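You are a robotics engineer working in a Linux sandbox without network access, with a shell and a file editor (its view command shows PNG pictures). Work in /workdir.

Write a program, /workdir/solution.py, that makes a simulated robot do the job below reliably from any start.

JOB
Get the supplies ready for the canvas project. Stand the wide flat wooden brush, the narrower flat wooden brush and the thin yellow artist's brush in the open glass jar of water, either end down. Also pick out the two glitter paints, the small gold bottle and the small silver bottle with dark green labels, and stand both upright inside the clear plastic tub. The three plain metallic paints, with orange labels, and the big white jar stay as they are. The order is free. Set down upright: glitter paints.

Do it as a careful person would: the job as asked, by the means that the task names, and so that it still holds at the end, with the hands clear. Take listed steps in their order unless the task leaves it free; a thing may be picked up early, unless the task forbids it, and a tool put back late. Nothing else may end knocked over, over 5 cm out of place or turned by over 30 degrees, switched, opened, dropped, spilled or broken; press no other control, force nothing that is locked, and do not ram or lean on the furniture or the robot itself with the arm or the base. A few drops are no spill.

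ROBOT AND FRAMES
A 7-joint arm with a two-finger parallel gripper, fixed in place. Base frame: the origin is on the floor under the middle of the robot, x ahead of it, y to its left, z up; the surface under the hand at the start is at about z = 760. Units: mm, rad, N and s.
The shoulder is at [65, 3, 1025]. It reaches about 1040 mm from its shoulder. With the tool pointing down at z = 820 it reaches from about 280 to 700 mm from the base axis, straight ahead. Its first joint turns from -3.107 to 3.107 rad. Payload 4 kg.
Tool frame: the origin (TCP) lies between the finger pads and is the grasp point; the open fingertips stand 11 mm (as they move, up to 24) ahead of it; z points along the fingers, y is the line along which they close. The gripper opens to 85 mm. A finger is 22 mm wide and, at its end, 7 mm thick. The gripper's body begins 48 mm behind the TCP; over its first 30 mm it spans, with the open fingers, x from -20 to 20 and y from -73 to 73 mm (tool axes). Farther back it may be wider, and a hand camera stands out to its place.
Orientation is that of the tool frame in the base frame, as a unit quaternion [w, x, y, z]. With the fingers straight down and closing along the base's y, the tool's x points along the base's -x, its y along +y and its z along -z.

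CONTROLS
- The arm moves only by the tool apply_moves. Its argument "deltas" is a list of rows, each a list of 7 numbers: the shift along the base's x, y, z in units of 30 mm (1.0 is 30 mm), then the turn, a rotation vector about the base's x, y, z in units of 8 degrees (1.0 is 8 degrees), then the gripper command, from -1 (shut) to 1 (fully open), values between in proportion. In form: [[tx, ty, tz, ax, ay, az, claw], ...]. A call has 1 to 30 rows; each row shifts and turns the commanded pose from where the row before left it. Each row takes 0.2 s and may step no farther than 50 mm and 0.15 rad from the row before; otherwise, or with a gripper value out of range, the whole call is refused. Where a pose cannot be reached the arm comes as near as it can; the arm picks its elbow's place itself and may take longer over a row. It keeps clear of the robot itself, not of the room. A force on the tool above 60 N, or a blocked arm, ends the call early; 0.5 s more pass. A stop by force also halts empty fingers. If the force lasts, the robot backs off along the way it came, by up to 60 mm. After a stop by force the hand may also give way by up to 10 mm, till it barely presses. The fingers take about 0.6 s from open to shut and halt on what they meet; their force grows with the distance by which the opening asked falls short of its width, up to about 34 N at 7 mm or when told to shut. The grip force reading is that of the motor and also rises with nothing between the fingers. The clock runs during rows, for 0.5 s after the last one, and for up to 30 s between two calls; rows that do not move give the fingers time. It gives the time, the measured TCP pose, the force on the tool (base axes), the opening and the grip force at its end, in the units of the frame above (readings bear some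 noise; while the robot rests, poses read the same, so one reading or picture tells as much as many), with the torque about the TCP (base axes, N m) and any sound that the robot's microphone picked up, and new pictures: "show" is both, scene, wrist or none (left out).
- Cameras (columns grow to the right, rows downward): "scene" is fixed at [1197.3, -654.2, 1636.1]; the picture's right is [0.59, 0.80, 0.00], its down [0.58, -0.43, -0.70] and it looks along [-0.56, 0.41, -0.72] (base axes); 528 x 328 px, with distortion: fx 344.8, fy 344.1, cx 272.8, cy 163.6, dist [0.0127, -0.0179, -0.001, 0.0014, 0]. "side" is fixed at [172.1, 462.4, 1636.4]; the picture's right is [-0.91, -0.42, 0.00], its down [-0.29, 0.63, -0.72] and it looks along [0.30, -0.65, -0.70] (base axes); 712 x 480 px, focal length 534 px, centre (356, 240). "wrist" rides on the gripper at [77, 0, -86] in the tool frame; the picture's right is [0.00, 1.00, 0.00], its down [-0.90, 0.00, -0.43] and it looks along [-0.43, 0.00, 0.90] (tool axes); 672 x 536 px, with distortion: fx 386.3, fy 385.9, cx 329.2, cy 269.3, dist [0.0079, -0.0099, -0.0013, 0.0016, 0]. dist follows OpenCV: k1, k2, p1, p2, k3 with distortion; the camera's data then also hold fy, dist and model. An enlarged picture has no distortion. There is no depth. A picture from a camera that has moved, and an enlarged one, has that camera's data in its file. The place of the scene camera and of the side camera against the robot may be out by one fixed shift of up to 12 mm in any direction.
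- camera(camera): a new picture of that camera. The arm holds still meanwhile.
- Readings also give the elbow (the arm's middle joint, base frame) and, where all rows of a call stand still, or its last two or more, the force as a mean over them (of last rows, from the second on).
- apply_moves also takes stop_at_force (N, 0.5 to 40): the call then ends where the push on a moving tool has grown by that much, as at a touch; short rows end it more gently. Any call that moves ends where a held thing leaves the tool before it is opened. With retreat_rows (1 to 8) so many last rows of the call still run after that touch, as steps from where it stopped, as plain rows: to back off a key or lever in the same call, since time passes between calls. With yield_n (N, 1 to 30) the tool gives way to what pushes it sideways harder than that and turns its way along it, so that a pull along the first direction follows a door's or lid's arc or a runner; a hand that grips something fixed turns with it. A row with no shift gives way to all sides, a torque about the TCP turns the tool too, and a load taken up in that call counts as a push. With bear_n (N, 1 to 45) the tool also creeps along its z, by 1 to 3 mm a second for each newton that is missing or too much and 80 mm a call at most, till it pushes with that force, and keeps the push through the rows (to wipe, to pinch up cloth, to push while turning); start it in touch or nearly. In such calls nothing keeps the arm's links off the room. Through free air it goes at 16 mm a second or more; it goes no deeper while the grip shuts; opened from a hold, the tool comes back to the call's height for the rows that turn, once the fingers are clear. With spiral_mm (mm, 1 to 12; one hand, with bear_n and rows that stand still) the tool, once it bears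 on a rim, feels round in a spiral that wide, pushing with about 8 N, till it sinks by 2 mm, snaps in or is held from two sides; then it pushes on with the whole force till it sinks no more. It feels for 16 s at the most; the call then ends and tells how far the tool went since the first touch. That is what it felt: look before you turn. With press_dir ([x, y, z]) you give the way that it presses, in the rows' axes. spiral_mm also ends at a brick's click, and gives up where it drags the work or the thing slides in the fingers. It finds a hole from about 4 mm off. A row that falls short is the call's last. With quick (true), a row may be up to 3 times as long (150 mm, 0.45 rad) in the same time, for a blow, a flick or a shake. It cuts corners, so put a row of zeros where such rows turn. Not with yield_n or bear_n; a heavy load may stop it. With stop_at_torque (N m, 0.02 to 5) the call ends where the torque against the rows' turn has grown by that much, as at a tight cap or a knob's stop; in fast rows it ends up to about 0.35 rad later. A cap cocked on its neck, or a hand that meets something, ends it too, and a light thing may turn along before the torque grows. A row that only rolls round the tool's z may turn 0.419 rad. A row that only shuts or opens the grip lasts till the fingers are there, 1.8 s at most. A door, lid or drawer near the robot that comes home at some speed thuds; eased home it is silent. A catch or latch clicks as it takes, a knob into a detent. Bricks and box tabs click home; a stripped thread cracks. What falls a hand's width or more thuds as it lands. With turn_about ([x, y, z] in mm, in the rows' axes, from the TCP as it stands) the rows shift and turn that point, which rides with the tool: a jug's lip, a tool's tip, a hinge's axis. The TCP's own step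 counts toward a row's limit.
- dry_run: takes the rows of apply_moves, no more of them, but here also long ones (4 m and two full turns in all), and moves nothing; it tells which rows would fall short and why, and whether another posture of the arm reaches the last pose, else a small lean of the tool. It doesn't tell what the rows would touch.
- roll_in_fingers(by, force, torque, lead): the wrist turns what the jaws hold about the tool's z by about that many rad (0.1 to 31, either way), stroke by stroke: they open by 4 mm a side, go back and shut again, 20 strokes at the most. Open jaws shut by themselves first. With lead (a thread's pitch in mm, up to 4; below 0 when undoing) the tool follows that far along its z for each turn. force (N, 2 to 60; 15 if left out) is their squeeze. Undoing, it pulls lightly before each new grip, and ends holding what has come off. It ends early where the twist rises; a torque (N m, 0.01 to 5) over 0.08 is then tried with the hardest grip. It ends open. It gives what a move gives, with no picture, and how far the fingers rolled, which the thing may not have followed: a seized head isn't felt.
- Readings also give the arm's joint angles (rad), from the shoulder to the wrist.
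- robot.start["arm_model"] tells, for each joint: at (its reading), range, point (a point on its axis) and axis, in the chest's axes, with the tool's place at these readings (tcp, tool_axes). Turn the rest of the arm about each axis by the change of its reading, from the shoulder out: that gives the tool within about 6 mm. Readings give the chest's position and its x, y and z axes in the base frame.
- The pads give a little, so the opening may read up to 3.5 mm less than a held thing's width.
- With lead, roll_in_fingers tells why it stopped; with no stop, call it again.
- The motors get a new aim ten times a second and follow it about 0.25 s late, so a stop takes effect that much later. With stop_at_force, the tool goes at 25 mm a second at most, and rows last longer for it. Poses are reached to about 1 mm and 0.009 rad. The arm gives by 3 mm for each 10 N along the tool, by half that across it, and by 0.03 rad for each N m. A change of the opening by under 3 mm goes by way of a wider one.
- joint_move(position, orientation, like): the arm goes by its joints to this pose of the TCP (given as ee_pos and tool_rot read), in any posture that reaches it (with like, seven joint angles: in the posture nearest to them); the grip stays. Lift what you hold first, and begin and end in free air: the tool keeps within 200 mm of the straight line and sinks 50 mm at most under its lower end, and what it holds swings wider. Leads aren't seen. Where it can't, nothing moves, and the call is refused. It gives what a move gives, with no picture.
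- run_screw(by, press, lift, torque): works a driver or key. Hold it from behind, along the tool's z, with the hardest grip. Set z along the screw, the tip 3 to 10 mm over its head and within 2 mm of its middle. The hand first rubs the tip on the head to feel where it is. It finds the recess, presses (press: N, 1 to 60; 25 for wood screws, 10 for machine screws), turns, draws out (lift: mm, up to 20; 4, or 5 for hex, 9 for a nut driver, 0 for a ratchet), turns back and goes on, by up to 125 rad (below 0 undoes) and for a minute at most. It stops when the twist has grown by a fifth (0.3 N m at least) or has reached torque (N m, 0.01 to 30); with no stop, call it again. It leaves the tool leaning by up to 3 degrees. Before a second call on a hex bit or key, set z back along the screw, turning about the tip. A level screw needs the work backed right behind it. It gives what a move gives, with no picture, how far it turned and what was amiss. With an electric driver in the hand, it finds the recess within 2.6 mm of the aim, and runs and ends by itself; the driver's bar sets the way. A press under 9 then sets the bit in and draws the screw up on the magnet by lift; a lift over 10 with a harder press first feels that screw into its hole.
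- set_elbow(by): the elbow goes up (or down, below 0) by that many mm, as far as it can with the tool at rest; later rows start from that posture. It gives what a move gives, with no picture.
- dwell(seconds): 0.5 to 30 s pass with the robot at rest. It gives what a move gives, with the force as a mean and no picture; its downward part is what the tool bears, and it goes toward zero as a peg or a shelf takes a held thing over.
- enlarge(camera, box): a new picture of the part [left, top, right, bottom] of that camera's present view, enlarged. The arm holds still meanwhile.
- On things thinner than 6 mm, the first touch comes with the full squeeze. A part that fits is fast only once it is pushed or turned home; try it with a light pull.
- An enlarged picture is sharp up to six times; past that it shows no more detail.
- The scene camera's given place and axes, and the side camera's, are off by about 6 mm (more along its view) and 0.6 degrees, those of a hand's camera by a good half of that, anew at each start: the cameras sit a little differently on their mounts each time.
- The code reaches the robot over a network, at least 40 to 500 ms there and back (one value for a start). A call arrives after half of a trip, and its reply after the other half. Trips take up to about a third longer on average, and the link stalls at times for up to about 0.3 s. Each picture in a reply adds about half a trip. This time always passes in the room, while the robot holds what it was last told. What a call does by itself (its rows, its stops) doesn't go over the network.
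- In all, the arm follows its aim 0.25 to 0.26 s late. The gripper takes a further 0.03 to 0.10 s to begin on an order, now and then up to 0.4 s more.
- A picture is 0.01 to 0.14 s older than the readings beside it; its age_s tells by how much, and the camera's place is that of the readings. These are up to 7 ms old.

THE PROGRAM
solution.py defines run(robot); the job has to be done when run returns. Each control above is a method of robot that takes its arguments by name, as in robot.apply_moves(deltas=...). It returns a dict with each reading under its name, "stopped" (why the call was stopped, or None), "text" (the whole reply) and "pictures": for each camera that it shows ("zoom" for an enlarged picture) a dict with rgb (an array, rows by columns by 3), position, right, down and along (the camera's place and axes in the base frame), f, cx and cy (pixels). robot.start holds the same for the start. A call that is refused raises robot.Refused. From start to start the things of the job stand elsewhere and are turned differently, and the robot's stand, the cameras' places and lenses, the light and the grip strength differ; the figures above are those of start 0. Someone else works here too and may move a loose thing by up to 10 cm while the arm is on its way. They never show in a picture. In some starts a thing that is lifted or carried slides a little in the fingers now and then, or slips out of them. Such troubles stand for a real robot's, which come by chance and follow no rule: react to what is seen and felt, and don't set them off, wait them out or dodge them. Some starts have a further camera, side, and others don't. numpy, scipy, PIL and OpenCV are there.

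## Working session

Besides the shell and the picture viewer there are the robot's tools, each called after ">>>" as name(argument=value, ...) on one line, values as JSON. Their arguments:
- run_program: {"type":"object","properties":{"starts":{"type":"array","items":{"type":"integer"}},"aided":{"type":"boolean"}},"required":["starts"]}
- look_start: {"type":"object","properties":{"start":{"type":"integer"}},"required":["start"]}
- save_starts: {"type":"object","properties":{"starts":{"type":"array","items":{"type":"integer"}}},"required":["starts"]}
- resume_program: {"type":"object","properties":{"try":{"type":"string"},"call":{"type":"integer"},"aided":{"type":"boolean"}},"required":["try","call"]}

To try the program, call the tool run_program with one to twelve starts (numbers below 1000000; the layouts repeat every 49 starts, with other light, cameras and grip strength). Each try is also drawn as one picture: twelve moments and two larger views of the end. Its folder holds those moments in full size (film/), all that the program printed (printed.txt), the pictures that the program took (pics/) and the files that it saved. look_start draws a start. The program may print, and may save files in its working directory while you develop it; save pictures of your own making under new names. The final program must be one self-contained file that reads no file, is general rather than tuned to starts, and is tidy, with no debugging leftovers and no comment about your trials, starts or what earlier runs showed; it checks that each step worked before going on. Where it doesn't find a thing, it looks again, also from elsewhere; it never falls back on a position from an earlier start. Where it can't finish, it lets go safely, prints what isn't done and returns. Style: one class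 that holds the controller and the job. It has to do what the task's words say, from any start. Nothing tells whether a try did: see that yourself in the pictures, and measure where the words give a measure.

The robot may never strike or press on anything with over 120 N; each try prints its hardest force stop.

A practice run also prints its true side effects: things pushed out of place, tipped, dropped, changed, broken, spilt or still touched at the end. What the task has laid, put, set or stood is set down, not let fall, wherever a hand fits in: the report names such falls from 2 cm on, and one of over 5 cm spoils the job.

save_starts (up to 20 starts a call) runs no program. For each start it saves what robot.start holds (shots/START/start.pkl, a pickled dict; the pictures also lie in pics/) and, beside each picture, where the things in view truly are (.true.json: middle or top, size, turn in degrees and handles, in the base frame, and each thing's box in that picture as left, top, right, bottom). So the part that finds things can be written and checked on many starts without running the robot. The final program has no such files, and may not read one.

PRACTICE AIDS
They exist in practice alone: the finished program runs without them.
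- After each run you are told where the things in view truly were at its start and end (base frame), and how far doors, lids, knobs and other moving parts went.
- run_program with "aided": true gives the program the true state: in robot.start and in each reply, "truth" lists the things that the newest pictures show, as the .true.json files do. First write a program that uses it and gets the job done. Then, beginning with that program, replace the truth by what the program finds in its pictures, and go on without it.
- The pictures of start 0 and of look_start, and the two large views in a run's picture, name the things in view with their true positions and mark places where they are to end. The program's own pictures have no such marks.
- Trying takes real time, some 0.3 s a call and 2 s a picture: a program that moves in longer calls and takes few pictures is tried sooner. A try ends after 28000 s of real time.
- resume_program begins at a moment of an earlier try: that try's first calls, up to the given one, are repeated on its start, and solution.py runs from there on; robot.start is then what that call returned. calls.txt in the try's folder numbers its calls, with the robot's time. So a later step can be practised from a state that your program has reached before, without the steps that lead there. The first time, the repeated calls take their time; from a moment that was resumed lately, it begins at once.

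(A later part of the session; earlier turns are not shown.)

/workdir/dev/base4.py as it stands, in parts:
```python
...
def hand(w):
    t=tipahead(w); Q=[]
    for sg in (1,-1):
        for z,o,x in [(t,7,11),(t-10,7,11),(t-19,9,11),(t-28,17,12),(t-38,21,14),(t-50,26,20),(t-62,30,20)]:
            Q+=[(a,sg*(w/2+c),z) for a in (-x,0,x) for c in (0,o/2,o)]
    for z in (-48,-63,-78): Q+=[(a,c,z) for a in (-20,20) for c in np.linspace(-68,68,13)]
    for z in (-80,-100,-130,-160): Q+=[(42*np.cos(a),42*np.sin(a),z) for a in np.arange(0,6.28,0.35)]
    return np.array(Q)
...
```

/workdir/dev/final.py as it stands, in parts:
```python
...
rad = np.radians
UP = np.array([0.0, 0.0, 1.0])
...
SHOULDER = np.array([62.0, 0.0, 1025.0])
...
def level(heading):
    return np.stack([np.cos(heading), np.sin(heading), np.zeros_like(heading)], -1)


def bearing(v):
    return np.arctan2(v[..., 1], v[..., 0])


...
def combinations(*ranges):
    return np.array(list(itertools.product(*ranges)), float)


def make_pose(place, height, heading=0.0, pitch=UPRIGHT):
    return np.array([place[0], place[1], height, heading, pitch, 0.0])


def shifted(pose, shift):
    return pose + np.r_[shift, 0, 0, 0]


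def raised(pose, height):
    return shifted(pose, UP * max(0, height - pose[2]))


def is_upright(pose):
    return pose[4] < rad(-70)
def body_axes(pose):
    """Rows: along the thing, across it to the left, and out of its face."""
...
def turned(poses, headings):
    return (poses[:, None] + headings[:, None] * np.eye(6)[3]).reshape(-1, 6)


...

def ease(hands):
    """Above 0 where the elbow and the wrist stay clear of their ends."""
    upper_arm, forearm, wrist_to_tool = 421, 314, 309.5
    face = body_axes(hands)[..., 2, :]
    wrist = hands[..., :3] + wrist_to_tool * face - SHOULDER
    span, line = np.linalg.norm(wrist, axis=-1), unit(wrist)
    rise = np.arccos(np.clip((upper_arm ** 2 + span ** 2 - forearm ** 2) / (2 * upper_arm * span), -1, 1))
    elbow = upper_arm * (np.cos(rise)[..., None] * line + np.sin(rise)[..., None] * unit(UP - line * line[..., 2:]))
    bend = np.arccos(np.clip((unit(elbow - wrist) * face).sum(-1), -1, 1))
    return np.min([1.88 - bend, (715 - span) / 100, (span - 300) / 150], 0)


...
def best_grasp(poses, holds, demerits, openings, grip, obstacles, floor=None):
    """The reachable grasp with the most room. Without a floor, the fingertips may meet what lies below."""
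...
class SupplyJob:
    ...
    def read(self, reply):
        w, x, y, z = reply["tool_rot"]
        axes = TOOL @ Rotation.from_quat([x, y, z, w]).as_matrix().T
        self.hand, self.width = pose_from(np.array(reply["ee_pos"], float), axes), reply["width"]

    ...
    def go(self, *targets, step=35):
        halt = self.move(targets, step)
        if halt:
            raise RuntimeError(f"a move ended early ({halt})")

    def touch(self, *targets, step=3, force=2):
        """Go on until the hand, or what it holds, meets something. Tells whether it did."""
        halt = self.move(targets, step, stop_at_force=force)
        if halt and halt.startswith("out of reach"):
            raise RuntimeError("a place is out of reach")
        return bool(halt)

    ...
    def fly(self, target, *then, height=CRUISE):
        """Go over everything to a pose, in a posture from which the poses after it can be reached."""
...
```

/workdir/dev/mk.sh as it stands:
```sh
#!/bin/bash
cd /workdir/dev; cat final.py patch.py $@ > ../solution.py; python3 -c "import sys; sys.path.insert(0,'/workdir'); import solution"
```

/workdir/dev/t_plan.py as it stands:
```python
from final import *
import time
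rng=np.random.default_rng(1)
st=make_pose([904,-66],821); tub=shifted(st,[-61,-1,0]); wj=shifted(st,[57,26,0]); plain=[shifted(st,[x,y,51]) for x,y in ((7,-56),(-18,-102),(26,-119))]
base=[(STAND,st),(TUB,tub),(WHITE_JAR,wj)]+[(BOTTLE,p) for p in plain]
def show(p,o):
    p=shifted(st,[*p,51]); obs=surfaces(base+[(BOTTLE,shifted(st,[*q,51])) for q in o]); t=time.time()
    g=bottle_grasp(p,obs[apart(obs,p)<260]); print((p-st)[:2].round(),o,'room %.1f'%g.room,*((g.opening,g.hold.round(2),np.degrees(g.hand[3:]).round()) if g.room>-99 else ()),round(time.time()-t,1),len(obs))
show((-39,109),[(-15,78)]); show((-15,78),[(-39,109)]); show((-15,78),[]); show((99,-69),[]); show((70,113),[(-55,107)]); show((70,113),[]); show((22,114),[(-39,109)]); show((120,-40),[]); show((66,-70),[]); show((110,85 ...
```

```bash
cd /workdir; sed -n 420,900p dev/final.py
```

```text
def locate(shape, views, starts, count=6, spacing=15, spread=(3, 3, 0, 0, 0, 0), rounds=12):
    peaks = []
    for pose in starts[np.argsort(-match(shape, starts, views, 2.2))[:3000]]:
        if len(peaks) < count and all(distinct(pose, peak, spacing) for peak in peaks):
            peaks.append(pose)
    return climb(shape, views, np.array(peaks), np.array(spread), rounds, 2.2)


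def locate_lying(shape, views, centre, reach):
    """Search a disc for a thing that lies or leans in one of its usual rests."""
    starts = []
    for height, pitch in shape.rests:
        poses = grid(make_pose(centre, height, 0, rad(pitch)), reach, shape.step)
        for number, (offset, cue) in enumerate(shape.marks):
            if number == 1:
                poses = turned(poses, np.arange(0, 2 * np.pi, 1.75 * shape.step / shape.half))
            points = poses[:, :3] + offset * body_axes(poses)[:, 0]
            cues = sum(sample(view.cues, project(view, points)) for view in views)
            poses = poses[cues[:, cue] > 0.4 * np.maximum(cues[:, SEEN], 1)]
        starts.extend(poses)
    if not starts:
        return []
    spread = np.array([3, 3, 4, 0.04, 0.06, 0 if shape.is_round else 0.1])
    rough = locate(shape, views, np.array(starts), 10, 10, spread, 16)
    return climb(shape, views, np.array([pose for _, pose in rough[:5]]), spread / 2, 20, 1.0)


def hidden(points, eye, columns):
    """Which points lie behind one of the upright columns (place, radius, top)."""
    ray, behind = eye - points, False
    for place, radius, top in columns:
        offset = place[:2] - points[..., :2]
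        share = (offset * ray[..., :2]).sum(-1) / (ray[..., :2] ** 2).sum(-1)
        share = np.clip(share, 0, (top - points[..., 2]) / ray[..., 2])
        behind = behind | (np.linalg.norm(offset - share[..., None] * ray[..., :2], axis=-1) < radius)
    return behind


def read_label(bottle, views, columns):
    """How much an upright bottle sparkles, and how much green and orange label it shows."""
    heights = bottle[2] + np.arange(19, -44, -0.75)
    sparkle, green_area, orange_area = 1e-3, 0, 0
    for view in views:
        angles = bearing(view.eye - bottle[:3]) + rad(np.linspace(-60, 60, 48))
        points = bottle[:3] * [1, 1, 0] + 17.3 * level(angles) + heights[:, None, None] * UP
        pixels = project(view, points)
        clear = ~hidden(points, view.eye, columns) & (sample(view.cues, pixels)[..., SEEN] > 0.9)
        wall = sample(view.colour, pixels)
        red, green, blue = np.log(cv2.GaussianBlur(wall, None, 1) + 0.03).transpose(2, 0, 1)
        orange_area = max(orange_area, (clear & (red - 1.5 * green + 0.5 * blue > 0.16) & (red > -1.4)).mean())
        green_area = max(green_area, (clear & (green - red > 0.14) & (green - blue > -0.05) & (green < -0.5)).mean())
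        grain = np.log(wall.mean(2) + 0.05)
        for kernel in ((1, 9), (9, 1)):
            grain = grain - cv2.GaussianBlur(grain, kernel, 2)
        above_label = clear & (heights > bottle[2])[:, None]
        if above_label.sum() > 150:
            sparkle = max(sparkle, np.median(abs(grain[above_label])))
    return sparkle, ramp(green_area, 0.005, 0.03), ramp(orange_area, 0.005, 0.025)


# ---------------------------------------------------------------- grasps

def best_grasp(poses, holds, demerits, openings, grip, obstacles, floor=None):
    """The reachable grasp with the most room. Without a floor, the fingertips may meet what lies below."""
    hands = hand_for(poses, holds)
    usable = (ease(hands) > 0) & (ease(shifted(hands, UP * 110)) > 0)
    if not usable.any():
        return SimpleNamespace(room=-np.inf, merit=-np.inf)
    hands, holds, demerits = hands[usable], holds[usable], demerits[usable]
    ways_out = np.tile(UP, (len(hands), 1)) if is_upright(poses[0]) else body_axes(hands)[:, 2]
    options = []
    for narrowing, opening in enumerate(openings):
        room = clearance(hands, opening, obstacles)
        if not is_upright(poses[0]):
            room = np.minimum(room, clearance(hands + np.pad(35 * ways_out, ((0, 0), (0, 3))), opening, obstacles))
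        if floor is not None:
            room = np.minimum(room, 2 * (lowest_point(hands, opening) - floor))
        merit = np.minimum(room, 3) + 0.4 * np.minimum(room, 8) - demerits - 1.5 * narrowing
        i = merit.argmax()
        options.append(SimpleNamespace(hand=hands[i], hold=holds[i].copy(), way_out=ways_out[i], opening=opening,
                                       grip=grip, room=room[i], merit=merit[i]))
    return max(options, key=lambda option: option.merit)


def brush_grasp(shape, pose, obstacles):
    """By the edges of the handle, so far up that the fingers stay outside the jar."""
    slides = np.array([0, -5, 5, 10])
    holds = combinations(shape.half / 2 + slides, [rad(6)], [finger_tip(shape.grip) - 11])
    return best_grasp(np.tile(pose, (len(holds), 1)), holds, 0.1 * abs(slides), shape.openings, shape.grip, obstacles)


def bottle_grasp(pose, obstacles):
    """An upright bottle by its cap, a lying one by its body and if possible from the cap's side."""
    if is_upright(pose):
        turn, lean, offset = combinations(rad(np.arange(-70, 71, 7)), rad(np.arange(25, 71, 5)), [39, 42]).T
        poses = np.array([make_pose(pose, pose[2], bearing(pose) + t) for t in turn])
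        demerits = abs(turn) + 1.5 * abs(lean - rad(60)) + 0.4 * (offset - 39)
        return best_grasp(poses, np.c_[offset, lean, 0 * lean + 13], demerits, (38, 35), 29, obstacles)
    bank, lean, offset = combinations(rad(np.arange(-40, 41, 8)), rad(np.arange(-60, 61, 10)), [-12, 0, 12]).T
    demerits = 2 * abs(bank) + 0.05 * abs(offset - 12) + 3 * ((lean < rad(35)) | (offset < 12))
    floor = pose[2] + (body_axes(pose)[0, 2] * offset).min() - 17.5
    return best_grasp(pose + bank[:, None] * np.eye(6)[5], np.c_[offset, lean, 0 * lean + 16], demerits,
                      (46, 42), 35, obstacles, floor)


class SupplyJob:
    """The controller and the job. A step that goes wrong raises RuntimeError and is tried afresh."""

    def __init__(self, robot):
        self.robot = robot
        self.read(robot.start)
        self.aim, self.opening = self.hand, 85.0
        self.mount, self.white = np.zeros(6), np.full(3, 200, np.float32)
        self.stand = self.jar = self.cloth = self.jar_heading = None
        self.held = self.let_go_at = None

    # ------------------------------------------------------------ moving

    def read(self, reply):
        w, x, y, z = reply["tool_rot"]
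        axes = TOOL @ Rotation.from_quat([x, y, z, w]).as_matrix().T
        self.hand, self.width = pose_from(np.array(reply["ee_pos"], float), axes), reply["width"]

    def rows(self, targets, step):
        rows, last = [], self.aim
        for target in targets:
            shift = (target - last)[:3]
            turn = Rotation.from_matrix(body_axes(target).T @ body_axes(last)).as_rotvec()
            count = int(max(np.linalg.norm(shift), 320 * np.linalg.norm(turn)) / step) + 1
            rows += [np.r_[shift / count / 30, turn / count / rad(8), self.opening / 42.5 - 1].tolist()] * count
            last = target
        return rows

    def can_go(self, *targets):
        return "would fall short" not in self.robot.dry_run(deltas=self.rows(targets, 120)[:30])

    def check_held(self):
        if self.held and self.width < 2.5:
            name, self.held, self.let_go_at = self.held.shape.name, None, self.hand
            raise RuntimeError(f"the {name} slipped out of the fingers")

    def move(self, targets, step, **options):
        """Go straight from target to target. Gives why the arm ended short of the last, or None."""
        rows = self.rows(targets, step)
        for first in range(0, len(rows), 30):
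            reply = self.robot.apply_moves(deltas=rows[first:first + 30], **options)
            self.read(reply)
            halt = reply["stopped"] or next((key for key in reply if key.startswith("out of reach")), None)
            if halt:
                break
        self.aim = self.hand if halt else targets[-1]
        self.check_held()
        return halt

    def go(self, *targets, step=35):
        halt = self.move(targets, step)
        if halt:
            raise RuntimeError(f"a move ended early ({halt})")

    def touch(self, *targets, step=3, force=2):
        """Go on until the hand, or what it holds, meets something. Tells whether it did."""
        halt = self.move(targets, step, stop_at_force=force)
        if halt and halt.startswith("out of reach"):
            raise RuntimeError("a place is out of reach")
        return bool(halt)

    def grip(self, opening):
        self.opening = float(opening)
        self.move([self.aim] * 2, 35)

    def swing(self, target):
        """Go by the joints to a posture with the elbow up and the wrist far from its ends."""
        side, turn = float(bearing(target)), float(wrist_turn(target))
        like = [side, 0.2, 0, 1.3, 0, 1.3, turn] if turn > -2.3 else [side - 0.3, 0.3, 0.4, 1.5, -0.2, 1.3, -2.6]
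        x, y, z, w = Rotation.from_matrix((TOOL @ body_axes(target)).T).as_quat().tolist()
        reply = self.robot.joint_move(position=target[:3].tolist(), orientation=[w, x, y, z], like=like)
        self.read(reply)
        self.aim = self.hand if reply["stopped"] else target
        self.check_held()
        if reply["stopped"]:
            raise RuntimeError(f"a move ended early ({reply['stopped']})")

    def rise(self, height):
        if self.aim[2] < height - 1:
            self.move([raised(self.aim, height)], 35)
        if self.hand[2] < min(height, 1020) - 10:
            raise RuntimeError("the hand can't rise clear")

    def fly(self, target, *then, height=CRUISE):
        """Go over everything to a pose, in a posture from which the poses after it can be reached."""
        if self.held:
            self.rise(height)
            ends = [np.r_[bearing(p), np.hypot(*p[:2]), p[2], wrist_turn(p), p[4:]]
                    for p in (self.aim, raised(target, height))]
            arc = [np.r_[radius * level(side)[:2], z, side + turn, pitch, bank]
                   for side, radius, z, turn, pitch, bank in np.linspace(*ends, 5)[1:]]
            if self.can_go(*arc, target, *then):
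                return self.go(*arc, target)
        self.rise(CRUISE)
        self.swing(raised(target, CRUISE))
        if then and not self.can_go(target, *then):
            raise RuntimeError("a place is out of reach")
        return self.go(target)

    def pick(self, shape, pose, grasp, allowed_short):
        """Close in along the grasp's way, shut the fingers and check what they hold."""
        near = shifted(grasp.hand, 30 * grasp.way_out)
        self.go(near, step=10)
        if self.touch(grasp.hand, force=3):
            self.go(shifted(self.aim, grasp.way_out), step=3)
        short = (self.hand - grasp.hand)[:3] @ grasp.way_out
        if short < allowed_short:
            self.grip(0)
            if abs(self.width - grasp.grip) < 4:
                hold = grasp.hold + [0, 0, max(0, short) * (not is_upright(pose))]
                self.held = SimpleNamespace(shape=shape, hold=hold, origin=pose)
                return self.go(shifted(self.aim, UP * 50), step=15)
            self.grip(grasp.opening)
        self.go(near, step=10)
        raise RuntimeError(f"the fingers missed the {shape.name}")

    def release(self, way_out, margin):
        self.held, self.let_go_at = None, self.hand
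        self.grip(self.width + margin)
        self.go(shifted(self.aim, 70 * way_out), step=15)

    def set_aside(self):
        """Stand a bottle back where it stood; lay anything else on the free front of the cloth."""
        pose = self.held.origin
        if not is_upright(pose):
            places = [self.cloth - 125 * level(bearing(self.cloth)) + side * level(bearing(self.cloth) + np.pi / 2)
                      for side in (0, -90, 90)]
            place = max(places, key=lambda p: min(apart(p, self.jar), 230))
            pose = make_pose(place, TABLE + (20 if self.held.shape is BOTTLE else 6), bearing(place) - np.pi / 2, 0)
        hand = hand_for(pose, self.held.hold)
        self.fly(shifted(hand, UP * 110), hand)
        if not self.touch(shifted(hand, UP * 30), step=8, force=4):
            self.touch(shifted(hand, UP * -12))
        self.release(UP, 10 if self.held.shape is BOTTLE else 24)

    # ------------------------------------------------------------ seeing

    def snap(self):
        self.move([self.aim] * 2, 35)
        return dict(self.robot.camera(camera="wrist")["pictures"]["wrist"], hand=self.hand, width=self.width)

    def zoom(self, shot, target, half):
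        view = self.view(shot)
        centre = project(view, target)
        reach = np.array([1, 0.75]) * half * view.focal / np.linalg.norm(target - view.eye)
        box = np.clip(np.r_[centre - reach, centre + reach], 0, shot["rgb"].shape[1::-1] * 2)
        picture = self.robot.enlarge(camera="wrist", box=box.astype(int).tolist())["pictures"]["zoom"]
        return dict(picture, hand=self.hand, width=self.width)

    def view(self, shot):
        return make_view(shot, self.mount, self.white)

    def look(self, target, back, side, height, turn=0.0, then=()):
        """Take a picture of the target from a place behind and beside it, or as near to that as is easy."""
        heading = bearing(target) + turn
        for shift in (0, -40, 40, -80, 80, -130, 130, -190, 190, -260):
            eye = (target * [1, 1, 0] + UP * height + shift * level(bearing(target))
                   - back * level(heading) + side * level(heading + np.pi / 2))
            pitch = np.arctan2(height - target[2], (target - eye) @ level(heading)) - LENS_TILT - np.pi / 2
            hand = make_pose(eye, height, heading, pitch)
            hand = shifted(hand, -LENS @ body_axes(hand))
            if min(ease(hand), ease(raised(hand, CRUISE))) > 0:
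                break
        if not self.held and self.opening < 85:
            self.rise(CRUISE)
            self.grip(85)
        self.fly(hand, *then, height=1040)
        return self.snap()

    def scan(self, *shapes):
        """Sweep the table until the stand or the jar, or both, are seen. Gives their poses and the pictures."""
        shots = []
        for sides in ([0, -40, -80], [40, 80, -120], [-20, -60, 20]):
            shots += [self.look(590 * level(rad(side)) + UP * TABLE, 140, 0, 1340) for side in sides]
            views, found = [self.view(shot) for shot in shots], []
            for shape in shapes:
                height, nearest, farthest = (STAND_FLOOR, 600, 1100) if shape is STAND else (TABLE, 220, 820)
                starts = grid(make_pose([0, 0], height), farthest, 7)
                starts = starts[(np.hypot(starts[:, 0], starts[:, 1]) > nearest) & (starts[:, 0] > -150)]
                found.append(locate(shape, views, starts, 10)[0])
            if all(score > 0.5 for score, _ in found):
                return [pose for _, pose in found], shots
        raise RuntimeError(" or ".join(f"the {shape.name}" for shape in shapes) + " can't be seen")

    def look_round_stand(self, zoomed=False):
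        middle, shots, close_ups = self.stand[:3] + UP * 40, [], []
        for back, height, turn in ((205, 1130, 0.72), (85, 1170, 0), (205, 1130, -0.72)):
            shots.append(self.look(middle, back, 0, height, turn))
            if zoomed:
                close_ups.append(self.zoom(shots[-1], middle + UP * 10, 185))
        return shots, close_ups

    def look_down(self, place):
        return [self.look(place[:3] * [1, 1, 0] + UP * 780, 15, side, 1115) for side in (80, -80)]

    def survey(self):
        """Find the stand and the jar, and learn how the camera sits and what white looks like."""
        (self.stand, self.jar), shots = self.scan(STAND, JAR)
        self.cloth = self.stand[:3] * [1, 1, 0] - 235 * level(bearing(self.stand)) + UP * 780
        shots = sorted(shots, key=lambda shot: apart(shot["hand"], self.cloth))[:2]
        shots += self.look_round_stand()[0] + [self.look(self.cloth, -130, 0, 1100, -np.pi)]
        shots += self.look_down(self.cloth)
        self.mount, self.white = fit_mount(shots), cloth_white(shots[-1]["rgb"])
        return True

    def search(self, shapes, place):
        """The things of these shapes that lie about a place, by name."""
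        views = [self.view(shot) for shot in self.look_down(place)]
        fits = [(score, pose, shape) for shape in shapes for score, pose in locate_lying(shape, views, place, 210)]
        found = {}
        for score, pose, shape in sorted(fits, key=lambda fit: -fit[0]):
            rivals = [other for kind, other in found.values() if kind.is_round == shape.is_round]
            if (score > (0.95 if shape is BOTTLE else 1.2) and shape.name not in found and not is_upright(pose)
                    and apart(pose, self.jar) > 50 and all(distinct(pose, rival, 14) for rival in rivals)):
                found[shape.name] = shape, pose
        return found

    # ------------------------------------------------------------ brushes

    def find_brush(self, shape):
        """Look where the hand last let go, on the cloth, and all along the way to the jar."""
        places = [] if self.let_go_at is None else [self.let_go_at[:3]]
        places += [*np.linspace(self.cloth, self.jar[:3], 4), self.stand[:3]]
        searched = []
        for place in places:
            if all(apart(place, other) > 90 for other in searched):
                searched.append(place)
                found = self.search(BRUSHES, place)
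                if shape.name in found:
                    return found
        return {}

    def drag_aside(self, shape, pose, obstacles):
        """Make room for the fingers: press on the handle and draw it to the freer side."""
        left = level(pose[3] + np.pi / 2)
        way = max((left, -left), key=lambda w: brush_grasp(shape, shifted(pose, 18 * w), obstacles).room)
        hand = hand_for(shifted(pose, 2 * way), np.array([35, rad(6), finger_tip(0) + 4]))
        face = body_axes(hand)[2]
        self.grip(0)
        self.fly(shifted(hand, 60 * face), hand)
        self.go(shifted(hand, 8 * face), step=10)
        if self.touch(shifted(hand, -6 * face), step=2):
            self.move([shifted(self.aim, 26 * way)], 2, bear_n=3)
        self.go(shifted(self.aim, 70 * face))

    def pick_brush(self, shape, pose, obstacles):
        grasp = brush_grasp(shape, pose, obstacles)
        above = shifted(grasp.hand, 60 * grasp.way_out + UP * 40)
        self.grip(grasp.opening)
        self.fly(above, grasp.hand, shifted(grasp.hand, UP * 110))
        score, seen = locate(shape, [self.view(self.snap())], grid(pose, 4, 2), 2, 3, (1.5, 1.5, 0, 0.01, 0, 0))[0]
        if score < 1.0:
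            raise RuntimeError(f"the {shape.name} is no longer where it lay")
        left = level(pose[3] + np.pi / 2)
        grasp.hand = shifted(grasp.hand, left * ((seen - pose)[:3] @ left) / 2)
        self.pick(shape, pose, grasp, 13)

    def refit_hold(self, view):
        """See how far the brush has slid or turned in the fingers."""
        changes = combinations(np.arange(-15, 41, 1.5), rad(np.arange(-12, 61, 2)), [0, 4, 8])
        holds = self.held.hold + changes
        axes = body_axes(self.hand)
        in_hand = SimpleNamespace(**{**vars(view), "eye": axes @ (view.eye - self.hand[:3]), "matrix": view.matrix @ axes.T})
        scores = np.max([match(self.held.shape, shifted(pose_in_hand(holds), [0, side, 0]), [in_hand], 0.5)
                         for side in (-1, 0, 1)], 0)
        best = np.argmax(scores - abs(changes) @ [0.008, 1.2, 0.015])
        if scores[best] < 0.6 or not rad(-8) < holds[best, 1] < rad(65):
            raise RuntimeError(f"the {self.held.shape.name} sits badly in the fingers")
        self.held.hold = holds[best]

    def over_jar(self, heading, offset, height):
        """The hand's pose with the brush's foot at this offset from the jar's axis, leaning away from the hand."""
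        pose = make_pose(self.jar[:3] + offset * level(heading), height, heading, rad(-76))
        return hand_for(shifted(pose, self.held.shape.half * body_axes(pose)[0]), self.held.hold)

    def sight_jar(self):
        """With the brush in hand, choose the side to come from and find the jar anew. Gives the heading."""
        for side, height in ((85, 1175), (-85, 1175), (120, 1290), (85, 1175), (-85, 1175), (85, 1175)):
            turns = rad(np.arange(-100, 1, 5))
            headings = bearing(self.jar) + turns
            merit = np.min([[ease(self.over_jar(h, 0, z)) for h in headings] for z in (JAR_FLOOR, 905)], 0)
            if self.jar_heading is not None:
                merit = np.minimum(merit, 0.15) - 0.1 * abs(headings - self.jar_heading)
            best = merit.argmax()
            way_in = [self.over_jar(headings[best], 0, z) for z in (905, JAR_FLOOR - 10)]
            view = self.view(self.look(self.jar[:3] + UP * 60, 32, side, height, turns[best], way_in))
            self.refit_hold(view)
            score, jar = locate(JAR, [view], grid(self.jar, 140, 4))[0]
            if score > 0.45:
                moved, self.jar = apart(jar, self.jar), jar
                if moved < 25:
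                    return headings[best]
            elif height > 1200:
                (self.jar,), _ = self.scan(JAR)
        raise RuntimeError("the water jar can't be made out")

    def put_in_jar(self):
        for entry in (-5, -14, 5):
            heading, seat = self.sight_jar(), -self.held.shape.seat
            self.go(self.over_jar(heading, entry - 50, 905), self.over_jar(heading, entry, 905))
            self.refit_hold(self.view(self.snap()))
            hover, bottom = self.over_jar(heading, entry, 905), self.over_jar(heading, seat, JAR_FLOOR)
            self.go(hover, step=10)
            if not self.touch(self.over_jar(heading, entry, 850), shifted(bottom, UP * 25), step=8):
                self.touch(shifted(bottom, UP * -15))
            if self.hand[2] < bottom[2] + 45:
                self.jar_heading = heading
                return self.release(body_axes(self.hand)[2], 14)
            self.go(raised(self.aim, hover[2] + 10), step=15)
        raise RuntimeError(f"the {self.held.shape.name} doesn't go into the jar")

    def stand_brush(self, shape):
        """One step toward having this brush in the jar. Tells whether it is there."""
        found = self.find_brush(shape)
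        if not found:
            if self.let_go_at is not None and apart(self.let_go_at, self.jar) < 45:
                return True
            raise RuntimeError(f"the {shape.name} can't be seen")
        _, pose = found.pop(shape.name)
        obstacles = surfaces([*found.values(), (JAR, self.jar), (STAND, self.stand)])
        room = brush_grasp(shape, pose, obstacles).room
        if room < -30:
            raise RuntimeError(f"the {shape.name} is out of reach")
        if room < 0.5:
            self.drag_aside(shape, pose, obstacles)
            return False
        self.pick_brush(shape, pose, obstacles)
        self.put_in_jar()
        return shape.name not in self.search(BRUSHES, self.jar)

    # ------------------------------------------------------------ glitter paints

    def read_stand(self):
        """The tub, the white jar and the upright bottles, each with how much it looks like glitter."""
        shots, close_ups = self.look_round_stand(zoomed=True)
        views, close_ups = [self.view(shot) for shot in shots], [self.view(shot) for shot in close_ups]
        starts = grid(self.stand, 140, 4)
        fits = [locate(STAND, views, starts)[0], locate(TUB, views, starts)[0],
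                locate(WHITE_JAR, views, turned(starts, rad([0, 30, 60])), spread=(3, 3, 0, 0.2, 0, 0))[0]]
        if min(score for score, _ in fits) < 0.5:
            (self.stand,), _ = self.scan(STAND)
            raise RuntimeError("the stand, the tub or the white jar can't be made out")
        self.stand, tub, white_jar = (pose for _, pose in fits)
        starts = grid(shifted(self.stand, UP * (BOTTLE.half + 1)), 160, 4)
        bottles = []
        for score, pose in locate(BOTTLE, views, starts[apart(starts, white_jar) > 62], 12, 20):
            if score > 0.62 and len(bottles) < 5 and all(apart(pose, other) > 31 for other in bottles):
                bottles.append(pose)
        rated = []
        for pose in bottles:
            columns = [(white_jar, 58, 953)] + [(other, 19, 924) for other in bottles if other is not pose]
            sparkle, green, orange = read_label(pose, close_ups, columns)
            rated.append(SimpleNamespace(pose=pose, glitter=np.log(sparkle) + 0.5 * green - 0.8 * orange,
                                         plain=orange > 0.5 + green, in_tub=apart(pose, tub) < 40))
        return tub, white_jar, sorted(rated, key=lambda bottle: -bottle.glitter)

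    def find_lying_bottle(self):
        for place in ([] if self.let_go_at is None else [self.let_go_at[:3]]) + [self.stand[:3], self.cloth]:
            for _, pose in self.search([BOTTLE], place).values():
                return pose
        return None

    def pick_bottle(self, pose, grasp):
        above = shifted(grasp.hand, 30 * grasp.way_out + UP * 50)
        self.grip(grasp.opening)
        self.fly(above, grasp.hand, shifted(grasp.hand, UP * 110))
        score, _ = locate(CAP if is_upright(pose) else BOTTLE, [self.view(self.snap())], grid(pose, 4, 2), 2, 3)[0]
        if score < 0.6:
            raise RuntimeError("the glitter paint is no longer where it was")
        self.pick(BOTTLE, pose, grasp, 4)

    def place_in_tub(self, tub, inside, obstacles):
        """The pose for the held bottle that leaves the most room, the first one at the far side."""
        radius, angle, turn = combinations([22, 29], rad(np.arange(0, 360, 20)), rad(np.arange(-40, 41, 20))).T
```

```bash
cd /workdir; sed -n 896,1000p dev/final.py; cat dev/t_plan2.py; cat dev/vt3.py; cat dev/common.py
```

```text
        self.pick(BOTTLE, pose, grasp, 4)

    def place_in_tub(self, tub, inside, obstacles):
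        """The pose for the held bottle that leaves the most room, the first one at the far side."""
        radius, angle, turn = combinations([22, 29], rad(np.arange(0, 360, 20)), rad(np.arange(-40, 41, 20))).T
        poses = np.array([make_pose(tub[:3] + r * level(bearing(tub) + a), TUB_FLOOR + BOTTLE.half, bearing(tub) + t)
                          for r, a, t in zip(radius, angle, turn)])
        hands = hand_for(poses, self.held.hold)
        gap = np.min([apart(poses, other) - 35 for other in inside] + [radius * 0 + 8], 0)
        room = np.minimum(gap, clearance(hands, self.width + 10, obstacles))
        room[ease(shifted(hands, UP * 90)) < 0] = -np.inf
        best = np.argmax(room + np.cos(angle) * (-1 if inside else 1) - abs(turn) - 0.3 * radius)
        if room[best] < 1:
            raise RuntimeError("there is no room in the tub")
        return poses[best]

    def put_in_tub(self, tub, inside, obstacles):
        pose = self.place_in_tub(tub, inside, obstacles)
        hand, origin = hand_for(pose, self.held.hold), self.held.origin
        way = np.linspace(origin[:3], pose[:3], 30)
        beneath = obstacles[apart(obstacles[:, None], way).min(1) < 28, 2]
        lift = beneath.max(initial=TUB_FLOOR + 62) + 22 - TUB_FLOOR
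        self.fly(shifted(hand, UP * lift), hand, height=hand[2] + lift if is_upright(origin) else CRUISE)
        score, seen = locate(TUB, [self.view(self.snap())], grid(tub, 130, 4))[0]
        if score > 0.6 and apart(seen, tub) > 10:
            raise RuntimeError("the tub has moved")
        if not self.touch(shifted(hand, UP * 22), step=8, force=3):
            self.touch(shifted(hand, UP * -12))
        if self.hand[2] > hand[2] + 25:
            raise RuntimeError("the glitter paint doesn't go down into the tub")
        self.release(UP, 10)

    def stand_glitter(self):
        """One step toward having both glitter paints upright in the tub. Tells whether they are."""
        tub, white_jar, bottles = self.read_stand()
        inside = [bottle.pose for bottle in bottles if bottle.in_tub]
        wanted = 2 - sum(bottle.in_tub and not bottle.plain for bottle in bottles)
        if wanted <= 0:
            return True
        fallen = self.find_lying_bottle() if len(bottles) < 5 else None
        standing = [bottle.pose for bottle in bottles if not (bottle.in_tub or bottle.plain)]
        choices = []
        for pose in standing[:wanted] if fallen is None else [fallen] + standing[:wanted - 1]:
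            things = [(BOTTLE, other) for other in [bottle.pose for bottle in bottles] + [fallen]
                      if other is not None and other is not pose]
            things += [(STAND, self.stand), (TUB, tub), (WHITE_JAR, white_jar), (JAR, self.jar)]
            obstacles = surfaces(things)
            choices.append((bottle_grasp(pose, obstacles[apart(obstacles, pose) < 260]), pose, obstacles))
        if not choices:
            raise RuntimeError("a glitter paint can't be seen")
        grasp, pose, obstacles = max(choices, key=lambda choice: choice[0].merit)
        if grasp.room < -2:
            raise RuntimeError("the fingers have no room at the glitter paint")
        self.pick_bottle(pose, grasp)
        if is_upright(pose) or (grasp.hold[0] > 10 and grasp.hold[1] > rad(35)):
            self.put_in_tub(tub, inside, obstacles)
        else:
            self.set_aside()
        return False

    # ------------------------------------------------------------ the job

    def get_clear(self):
        """Put down what the hand holds and lift the hand out of the way."""
        for _ in range(3):
            try:
                if self.held:
                    self.set_aside()
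                return self.rise(CRUISE)
            except (RuntimeError, self.robot.Refused) as trouble:
                print(f"While getting clear: {trouble}")
        return None

    def persist(self, tries, step, *arguments):
        for _ in range(tries):
            try:
                if step(*arguments):
                    return True
            except (RuntimeError, self.robot.Refused) as trouble:
                print(f"Setback: {trouble}")
                self.get_clear()
        return False

    def run(self):
        if not self.persist(2, self.survey):
            print("Not done: the stand and the water jar weren't both found, so nothing was moved.")
            return
        undone = []
        for shape in BRUSHES:
            self.let_go_at = None
            if not self.persist(8, self.stand_brush, shape):
                undone.append(f"the {shape.name} is not in the jar")
        self.let_go_at = None
        if not self.persist(10, self.stand_glitter):
            undone.append("the glitter paints are not both upright in the tub")
        self.get_clear()
        print("Not done: " + "; ".join(undone) + "." if undone else "Done.")


def run(robot):
    SupplyJob(robot).run()
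exec(open('t_plan.py').read().split('def show')[0])
obs=surfaces(base)
for p in ((99,-69),(66,-70),(70,-110),(120,-40),(110,85),(70,113)):
    pose=shifted(st,[*p,51]); o=obs[(apart(obs,pose)<260)&(obs[:,2]>860)]; print(p)
    for lean in (15,20,25,30,35,40,45,50):
        out=[]
        for ahead in (13,19):
          for op in (38,34):
            T=rad(np.arange(-50,51,2.5)); P=np.array([make_pose(pose,pose[2],bearing(pose)+t) for t in T]); H=hand_for(P,np.tile([42,rad(lean),ahead],(len(T),1)))
            span=lambda H:np.linalg.norm(H[:,:3]+309.5*body_axes(H)[:,2]-SHOULDER,axis=1)
            ok=span(H)<728
            if not ok.any(): continue
            c=clearance(H[ok],op,o); i=c.argmax(); h=H[ok][i]; x,y,z=body_axes(h)@(o-h[:3]).T
            D=np.array([np.max([b[0,0]-x,x-b[0,1],abs(y)-b[1,1],b[2,0]-z,z-b[2,1]],0) for b in hand_blocks(op)]); bi,pi=np.unravel_index(D.argmin(),D.shape)
            out.append('%5.1f t%3.0f sp%.0f/%.0f b%d %s'%(c[i],np.degrees(T[ok][i]),span(h[None])[0],span(shifted(h,UP*115)[None])[0],bi,(o[pi]-st[:3]*[1,1,0]).round().astype(int)))
        if out: print('  ',lean,' | '.join(out))
from common import *
import final; from final import *
import time,sys
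CAL=pickle.load(open('/workdir/dev/cal.pkl','rb')); RUNS=sorted(CAL); _c={}
def toshot(s): return dict(s['pic'],hand=pose_from(s['p'],TOOL@s['R'].T),width=s['w'])
def V(run,tag,k=0):
    if run not in _c:
        _c.clear(); S=shots(run); x=CAL[run]; A=np.array([[0,-1,0],[-np.cos(.4433),0,np.sin(.4433)],[-np.sin(.4433),0,-np.cos(.4433)]])
        _c[run]=(S,cloth_white(shot(S,'br0')['pic']['rgb']),np.r_[x[:3]@A,x[3:]@A])
    S,w,m=_c[run]; L=[s for s in S if s['tag']==tag]
    if not L: return None
    v=make_view(toshot(L[k]),m,w); v.T=L[k]['T']; return v
def tr(v,n): return np.array(v.T[n]['centre'])
def draw(v,shape,pose,im=None,col=(255,0,0)):
    im=v.rgb.astype(np.uint8).copy() if im is None else im; ax=body_axes(pose)
    if shape.is_round: l=unit(np.cross(v.eye-pose[:3],ax[0])); ax=np.stack([ax[0],l,np.cross(ax[0],l)])
    for u in project(v,pose[:3]+shape.edges@ax): cv2.circle(im,tuple(np.int32(u.round()).tolist()),1,col,-1)
    return im
def newshots(run):
    d=glob.glob(f'/workdir/runs/{run}*')[0]; S=pickle.load(open(d+'/shots.pkl','rb'))
    for s in S: s['rgb']=cv2.imdecode(s.pop('png'),1)
    return S
def nv(s): return make_view(s,s['mount'],s['white'])
import pickle, json, numpy as np, cv2, glob, os
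def load(s):
    st=pickle.load(open(f'/workdir/shots/{s}/start.pkl','rb'))
    tr={}
    for f in glob.glob(f'/workdir/shots/{s}/pics/*.true.json'):
        for t in json.load(open(f))['things']: tr.setdefault(t['name'],t)
    return st,tr
def sheet(ims,cols,path,size=None):
    if size is None: size=(ims[0].shape[1],ims[0].shape[0])
    ims=[cv2.resize(i,size,interpolation=cv2.INTER_AREA if i.shape[1]>size[0] else cv2.INTER_CUBIC) for i in ims]
    while len(ims)%cols: ims.append(np.zeros_like(ims[0]))
    im=np.vstack([np.hstack(ims[i:i+cols]) for i in range(0,len(ims),cols)])
    cv2.imwrite(path,im[...,::-1])
def pic(run,i):
    d=glob.glob(f'/workdir/runs/{run}*')[0]; f=glob.glob(f'{d}/pics/{int(i):03d}_*.png')[0]
    c=json.load(open(f[:-4]+'.json')); c={k:(np.array(v) if isinstance(v,list) else v) for k,v in c.items()}
    c['rgb']=cv2.imread(f)[...,::-1].copy(); return c
def proj(c,P):
    d=np.asarray(P,float)-c['position']; z=d@c['along']; x=(d@c['right'])/z; y=(d@c['down'])/z
    if 'dist' in c:
        k1,k2,p1,p2,k3=c['dist']; r=x*x+y*y; g=1+k1*r+k2*r*r
        x,y=x*g+2*p1*x*y+p2*(r+2*x*x),y*g+p1*(r+2*y*y)+2*p2*x*y
    return np.stack([c['cx']+c['f']*x,c['cy']+c.get('fy',c['f'])*y],-1)
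def rect(c,o,a,b,ra,rb,s):
    A=np.arange(ra[0],ra[1],1/s); B=np.arange(rb[0],rb[1],1/s)
    P=np.asarray(o,float)+A[None,:,None]*np.asarray(a)+B[:,None,None]*np.asarray(b)
    u=proj(c,P).astype(np.float32); im=cv2.remap(c['rgb'],u[...,0],u[...,1],cv2.INTER_CUBIC)
    for v in range(int(np.ceil(ra[0]/10))*10,ra[1],10):
        x=int((v-ra[0])*s); cv2.line(im,(x,0),(x,6),(255,0,0),1); cv2.putText(im,str(v),(x-8,18),0,0.33,(255,0,0),1)
        for w in range(int(np.ceil(rb[0]/10))*10,rb[1],10): cv2.circle(im,(x,int((w-rb[0])*s)),1,(0,0,255),-1)
    for v in range(int(np.ceil(rb[0]/10))*10,rb[1],10):
        y=int((v-rb[0])*s); cv2.putText(im,str(v),(0,y+3),0,0.33,(255,0,0),1)
    return im
def shots(run):
    d=glob.glob(f'/workdir/runs/{run}*')[0]; S=pickle.load(open(d+'/shots.pkl','rb'))
    for s in S:
        if 'png' in s['pic']: s['pic']['rgb']=cv2.imdecode(s['pic'].pop('png'),1)
    for a,b in zip(S[-2::-1],S[:0:-1]): a['T']={**b['T'],**a['T']}
    return S
def shot(S,tag,k=-1): return [s for s in S if s['tag']==tag][k]
def tiles(items,cols,w,h,path='/workdir/dev/a.png'):
    ims=[]
    for name,im in items:
        if im.ndim==2: im=np.dstack([im]*3)
        im=np.clip(im,0,255).astype(np.uint8)
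        s=min(w/im.shape[1],h/im.shape[0]); im=cv2.resize(im,None,fx=s,fy=s,interpolation=cv2.INTER_AREA if s<1 else cv2.INTER_CUBIC); o=np.zeros((h,w,3),np.uint8); o[:im.shape[0],:im.shape[1]]=im[:h,:w]
        cv2.putText(o,str(name),(4,16),0,0.55,(255,255,0),2); ims.append(o)
    sheet(ims,cols,path)
```

```bash
cd /workdir/dev; python3 - <<'E'
s=open('final.py').read()
s=s.replace('''def raised(pose, height):
    return shifted(pose, UP * max(0, height - pose[2]))


''','')
s=s.replace('''def ease(hands):
    """Above 0 where the elbow and the wrist stay clear of their ends."""
    upper_arm, forearm, wrist_to_tool = 421, 314, 309.5
    face = body_axes(hands)[..., 2, :]
    wrist = hands[..., :3] + wrist_to_tool * face - SHOULDER
''','''def shoulder_to_wrist(hands):
    return hands[..., :3] + 309.5 * body_axes(hands)[..., 2, :] - SHOULDER


def lifted(hand, by):
    """The hand higher up, drawn back toward the robot where the arm is too short for it otherwise."""
    wrist = shoulder_to_wrist(hand) + UP * by
    spare = np.sqrt(726 ** 2 - wrist[2] ** 2) - np.hypot(*wrist[:2])
    return shifted(hand, UP * by + min(0, spare) * level(bearing(wrist)))


def raised(hand, height):
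    return lifted(hand, max(0, height - hand[2]))


def ease(hands):
    """Above 0 where the elbow and the wrist stay well clear of their ends."""
    upper_arm, forearm = 421, 314
    face, wrist = body_axes(hands)[..., 2, :], shoulder_to_wrist(hands)
''')
s=s.replace('''    usable = (ease(hands) > 0) & (ease(shifted(hands, UP * 110)) > 0)
''','''    usable = ease(hands) > -0.1
    demerits = demerits - 4 * np.minimum(ease(hands), ease(shifted(hands, UP * 110))).clip(max=0)
''')
s=s.replace('''        turn, lean, offset = combinations(rad(np.arange(-70, 71, 7)), rad(np.arange(25, 71, 5)), [39, 42]).T
        poses = np.array([make_pose(pose, pose[2], bearing(pose) + t) for t in turn])
        demerits = abs(turn) + 1.5 * abs(lean - rad(60)) + 0.4 * (offset - 39)
        return best_grasp(poses, np.c_[offset, lean, 0 * lean + 13], demerits, (38, 35), 29, obstacles)
''','''        turn, offset, lean, ahead = combinations(rad(np.arange(-70, 71, 5)), [39, 42],
                                                 rad(np.arange(20, 71, 5)), [13, 17]).T
        poses = turned(make_pose(pose, pose[2], bearing(pose))[None], turn)
        demerits = abs(turn) + 1.5 * abs(lean - rad(60)) + 0.3 * (offset - 39) + 0.3 * (ahead - 13)
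        return best_grasp(poses, np.c_[offset, lean, ahead], demerits, (38, 35), 29, obstacles)
''')
s=s.replace("return self.go(shifted(self.aim, UP * 50), step=15)","return self.go(lifted(self.aim, 50), step=15)")
s=s.replace("self.fly(above, grasp.hand, shifted(grasp.hand, UP * 110))","self.fly(above, grasp.hand, lifted(grasp.hand, 110))")
s=s.replace("above = shifted(grasp.hand, 30 * grasp.way_out + UP * 50)","above = lifted(shifted(grasp.hand, 30 * grasp.way_out), 50)")
s=s.replace("near = shifted(grasp.hand, 30 * grasp.way_out)","near = lifted(shifted(grasp.hand, 30 * grasp.way_out), 0)")
s=s.replace("self.fly(shifted(hand, UP * 110), hand)","self.fly(lifted(hand, 110), hand)")
s=s.replace("if not self.touch(shifted(hand, UP * 30), step=8, force=4):","if not self.touch(lifted(hand, 30), step=8, force=4):")
s=s.replace("self.go(shifted(self.aim, 70 * way_out), step=15)","self.go(lifted(shifted(self.aim, 70 * way_out), 0), step=15)")
open('final.py','w').write(s)
E
cat t_plan.py; time python3 t_plan.py
```

```text
from final import *
import time
rng=np.random.default_rng(1)
st=make_pose([904,-66],821); tub=shifted(st,[-61,-1,0]); wj=shifted(st,[57,26,0]); plain=[shifted(st,[x,y,51]) for x,y in ((7,-56),(-18,-102),(26,-119))]
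base=[(STAND,st),(TUB,tub),(WHITE_JAR,wj)]+[(BOTTLE,p) for p in plain]
def show(p,o):
    p=shifted(st,[*p,51]); obs=surfaces(base+[(BOTTLE,shifted(st,[*q,51])) for q in o]); t=time.time()
    g=bottle_grasp(p,obs[apart(obs,p)<260]); print((p-st)[:2].round(),o,'room %.1f'%g.room,*((g.opening,g.hold.round(2),np.degrees(g.hand[3:]).round()) if g.room>-99 else ()),round(time.time()-t,1),len(obs))
show((-39,109),[(-15,78)]); show((-15,78),[(-39,109)]); show((-15,78),[]); show((99,-69),[]); show((70,113),[(-55,107)]); show((70,113),[]); show((22,114),[(-39,109)]); show((120,-40),[]); show((66,-70),[]); show((110,85),[]);show((70,-110),[])
[-39. 109.] [(-15, 78)] room 7.9 38 [39.    0.87 13.  ] [-42. -40.   0.] 1.9 11960
[-15.  78.] [(-39, 109)] room 3.4 38 [39.    1.05 13.  ] [-34. -30.   0.] 1.5 11960
[-15.  78.] [] room 8.1 38 [39.    0.96 13.  ] [-14. -35.   0.] 1.3 11252
[ 99. -69.] [] room 2.2 38 [39.    0.52 17.  ] [ 22. -60.   0.] 0.4 11252
[ 70. 113.] [(-55, 107)] room 5.5 38 [39.    0.35 13.  ] [-37. -70.   0.] 0.8 11960
[ 70. 113.] [] room 5.5 38 [39.    0.35 13.  ] [-37. -70.   0.] 0.5 11252
[ 22. 114.] [(-39, 109)] room 5.5 38 [39.    0.87 13.  ] [-12. -40.   0.] 1.1 11960
[120. -40.] [] room -12.3 38 [39.    0.44 13.  ] [ 19. -65.   0.] 0.2 11252
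[ 66. -70.] [] room 1.8 38 [42.    0.79 17.  ] [ 12. -45.   0.] 0.5 11252
[110.  85.] [] room -10.5 38 [39.    0.35 17.  ] [-34. -70.   0.] 0.4 11252
[  70. -110.] [] room 1.6 38 [42.    0.79 17.  ] [-15. -45.   0.] 0.4 11252
real	0m10.313s
user	0m10.395s
sys	0m0.125s
```

```bash
cd /workdir; bash dev/mk.sh; ls runs | tail -3
```

```text
012_start1055
012_start1057
013_start1051
```

>>> run_program(starts=[1029])

```text
start 1029: the program ran to its end; ended at 13 s after 10 calls; force stops 0; side effects: none; picture: runs/014_start1029/film.png
truly, at the start (base frame, mm): wide chip brush middle [686.0, -132.0, 803.0], turned -10.0 degrees; rinsing jar middle [318.0, -446.0, 817.0], turned -110.0 degrees; round display stand middle [904.0, -66.0, 794.0], turned -90.0 degrees; narrow chip brush middle [682.0, -88.0, 806.0], turned -6.0 degrees; yellow artist brush middle [675.0, -64.0, 802.0], turned 0.0 degrees; gold glitter paint bottle middle [865.0, 43.0, 867.0], turned -93.0 degrees; clear mixing tub middle [843.0, -67.0, 854.0], turned -90.0 degrees; silver glitter paint bottle middle [889.0, 12.0, 867.0], turned -76.0 degrees
truly, at the end (base frame, mm): wide chip brush middle [686.0, -132.0, 803.0], turned -10.0 degrees; rinsing jar middle [318.0, -446.0, 817.0], turned -110.0 degrees; round display stand middle [904.0, -66.0, 794.0], turned -90.0 degrees; narrow chip brush middle [682.0, -88.0, 806.0], turned -6.0 degrees; yellow artist brush middle [675.0, -64.0, 802.0], turned 0.0 degrees; gold glitter paint bottle middle [865.0, 43.0, 867.0], turned -93.0 degrees; clear mixing tub middle [843.0, -67.0, 854.0], turned -90.0 degrees; silver glitter paint bottle middle [889.0, 12.0, 867.0], turned -76.0 degrees
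Setback: it found no way there; nothing moved
Setback: it found no way there; nothing moved
Not done: the stand and the water jar weren't both found, so nothing was moved.
```

```bash
cd /workdir; cat runs/014*/log.txt; cat runs/014*/calls.txt | cut -c1-400; grep -n "def reset\|joint_move\|like" dev/exp4.py dev/base4.py | cut -c1-300
```

```text
   jm [ 444.2   -0.  1224.7] [  0 -39   0] err [-0.4  0.   0.1] q [ 0.  -0.3  0.   1.7  0.   1.   0. ] w 85.3 g 0.0 t 8.4  
   mv [[ 4.4420e+02 -0.0000e+00  1.2247e+03  0.0000e+00 -7.0000e-01  0.0000e+00]] [] err [[-0.3  0.   0.1  0.  -0.   0. ]] q [ 0.  -0.3  0.   1.7  0.   1.   0. ] w 85.3 g 0.0 t 9.2  
   mv [ 444.2   -0.  1224.7] [  0 -39   0] err [-0.4  0.   0.1] q [ 0.  -0.3  0.   1.7  0.   1.   0. ] w 85.3 g 0.1 t 10.2  
   shot 0
PRINT Setback: it found no way there; nothing moved
GET_CLEAR real 19
   jm [ 444.2   -0.  1224.7] [  0 -39   0] err [-0.4  0.   0.1] q [ 0.  -0.3  0.   1.7  0.   1.   0. ] w 85.3 g 0.1 t 11.2  
   mv [[ 4.4420e+02 -0.0000e+00  1.2247e+03  0.0000e+00 -7.0000e-01  0.0000e+00]] [] err [[-0.4  0.   0.1  0.  -0.   0. ]] q [ 0.  -0.3  0.   1.7  0.   1.   0. ] w 85.3 g 0.1 t 11.9  
   mv [ 444.2   -0.  1224.7] [  0 -39   0] err [-0.4  0.   0.1] q [ 0.  -0.3  0.   1.7  0.   1.   0. ] w 85.3 g 0.0 t 12.9  
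   shot 1
PRINT Setback: it found no way there; nothing moved
GET_CLEAR real 24
PRINT Not done: the stand and the water jar weren't both found, so nothing was moved.
END real 24
1 8.4 s joint_move
2 9.2 s apply_moves
3 10.2 s apply_moves
4 10.2 s camera
5 11.2 s joint_move
6 11.9 s apply_moves
7 12.9 s apply_moves
8 13.0 s camera
dev/exp4.py:62:        like=[a,0.2,0,1.3,0,1.3,rel] if abs(rel)<2.3 else [a-0.3,0.3,0.4,1.5,-0.2,1.3,-2.6]
dev/exp4.py:63:        r=s.take(s.r.joint_move(position=list(map(float,q[:3])),orientation=list(map(float,quat(frame(*q[3:])))),like=list(map(float,like)))); s.q=q.copy(); s.cR=frame(*q[3:]); s.rep('jm',q)
dev/base4.py:62:        like=[a,0.2,0,1.3,0,1.3,rel] if abs(rel)<2.3 else [a-0.3,0.3,0.4,1.5,-0.2,1.3,-2.6]
dev/base4.py:63:        r=s.take(s.r.joint_move(position=list(map(float,q[:3])),orientation=list(map(float,quat(frame(*q[3:])))),like=list(map(float,like)))); s.q=q.copy(); s.cR=frame(*q[3:]); s.rep('jm',q)
```

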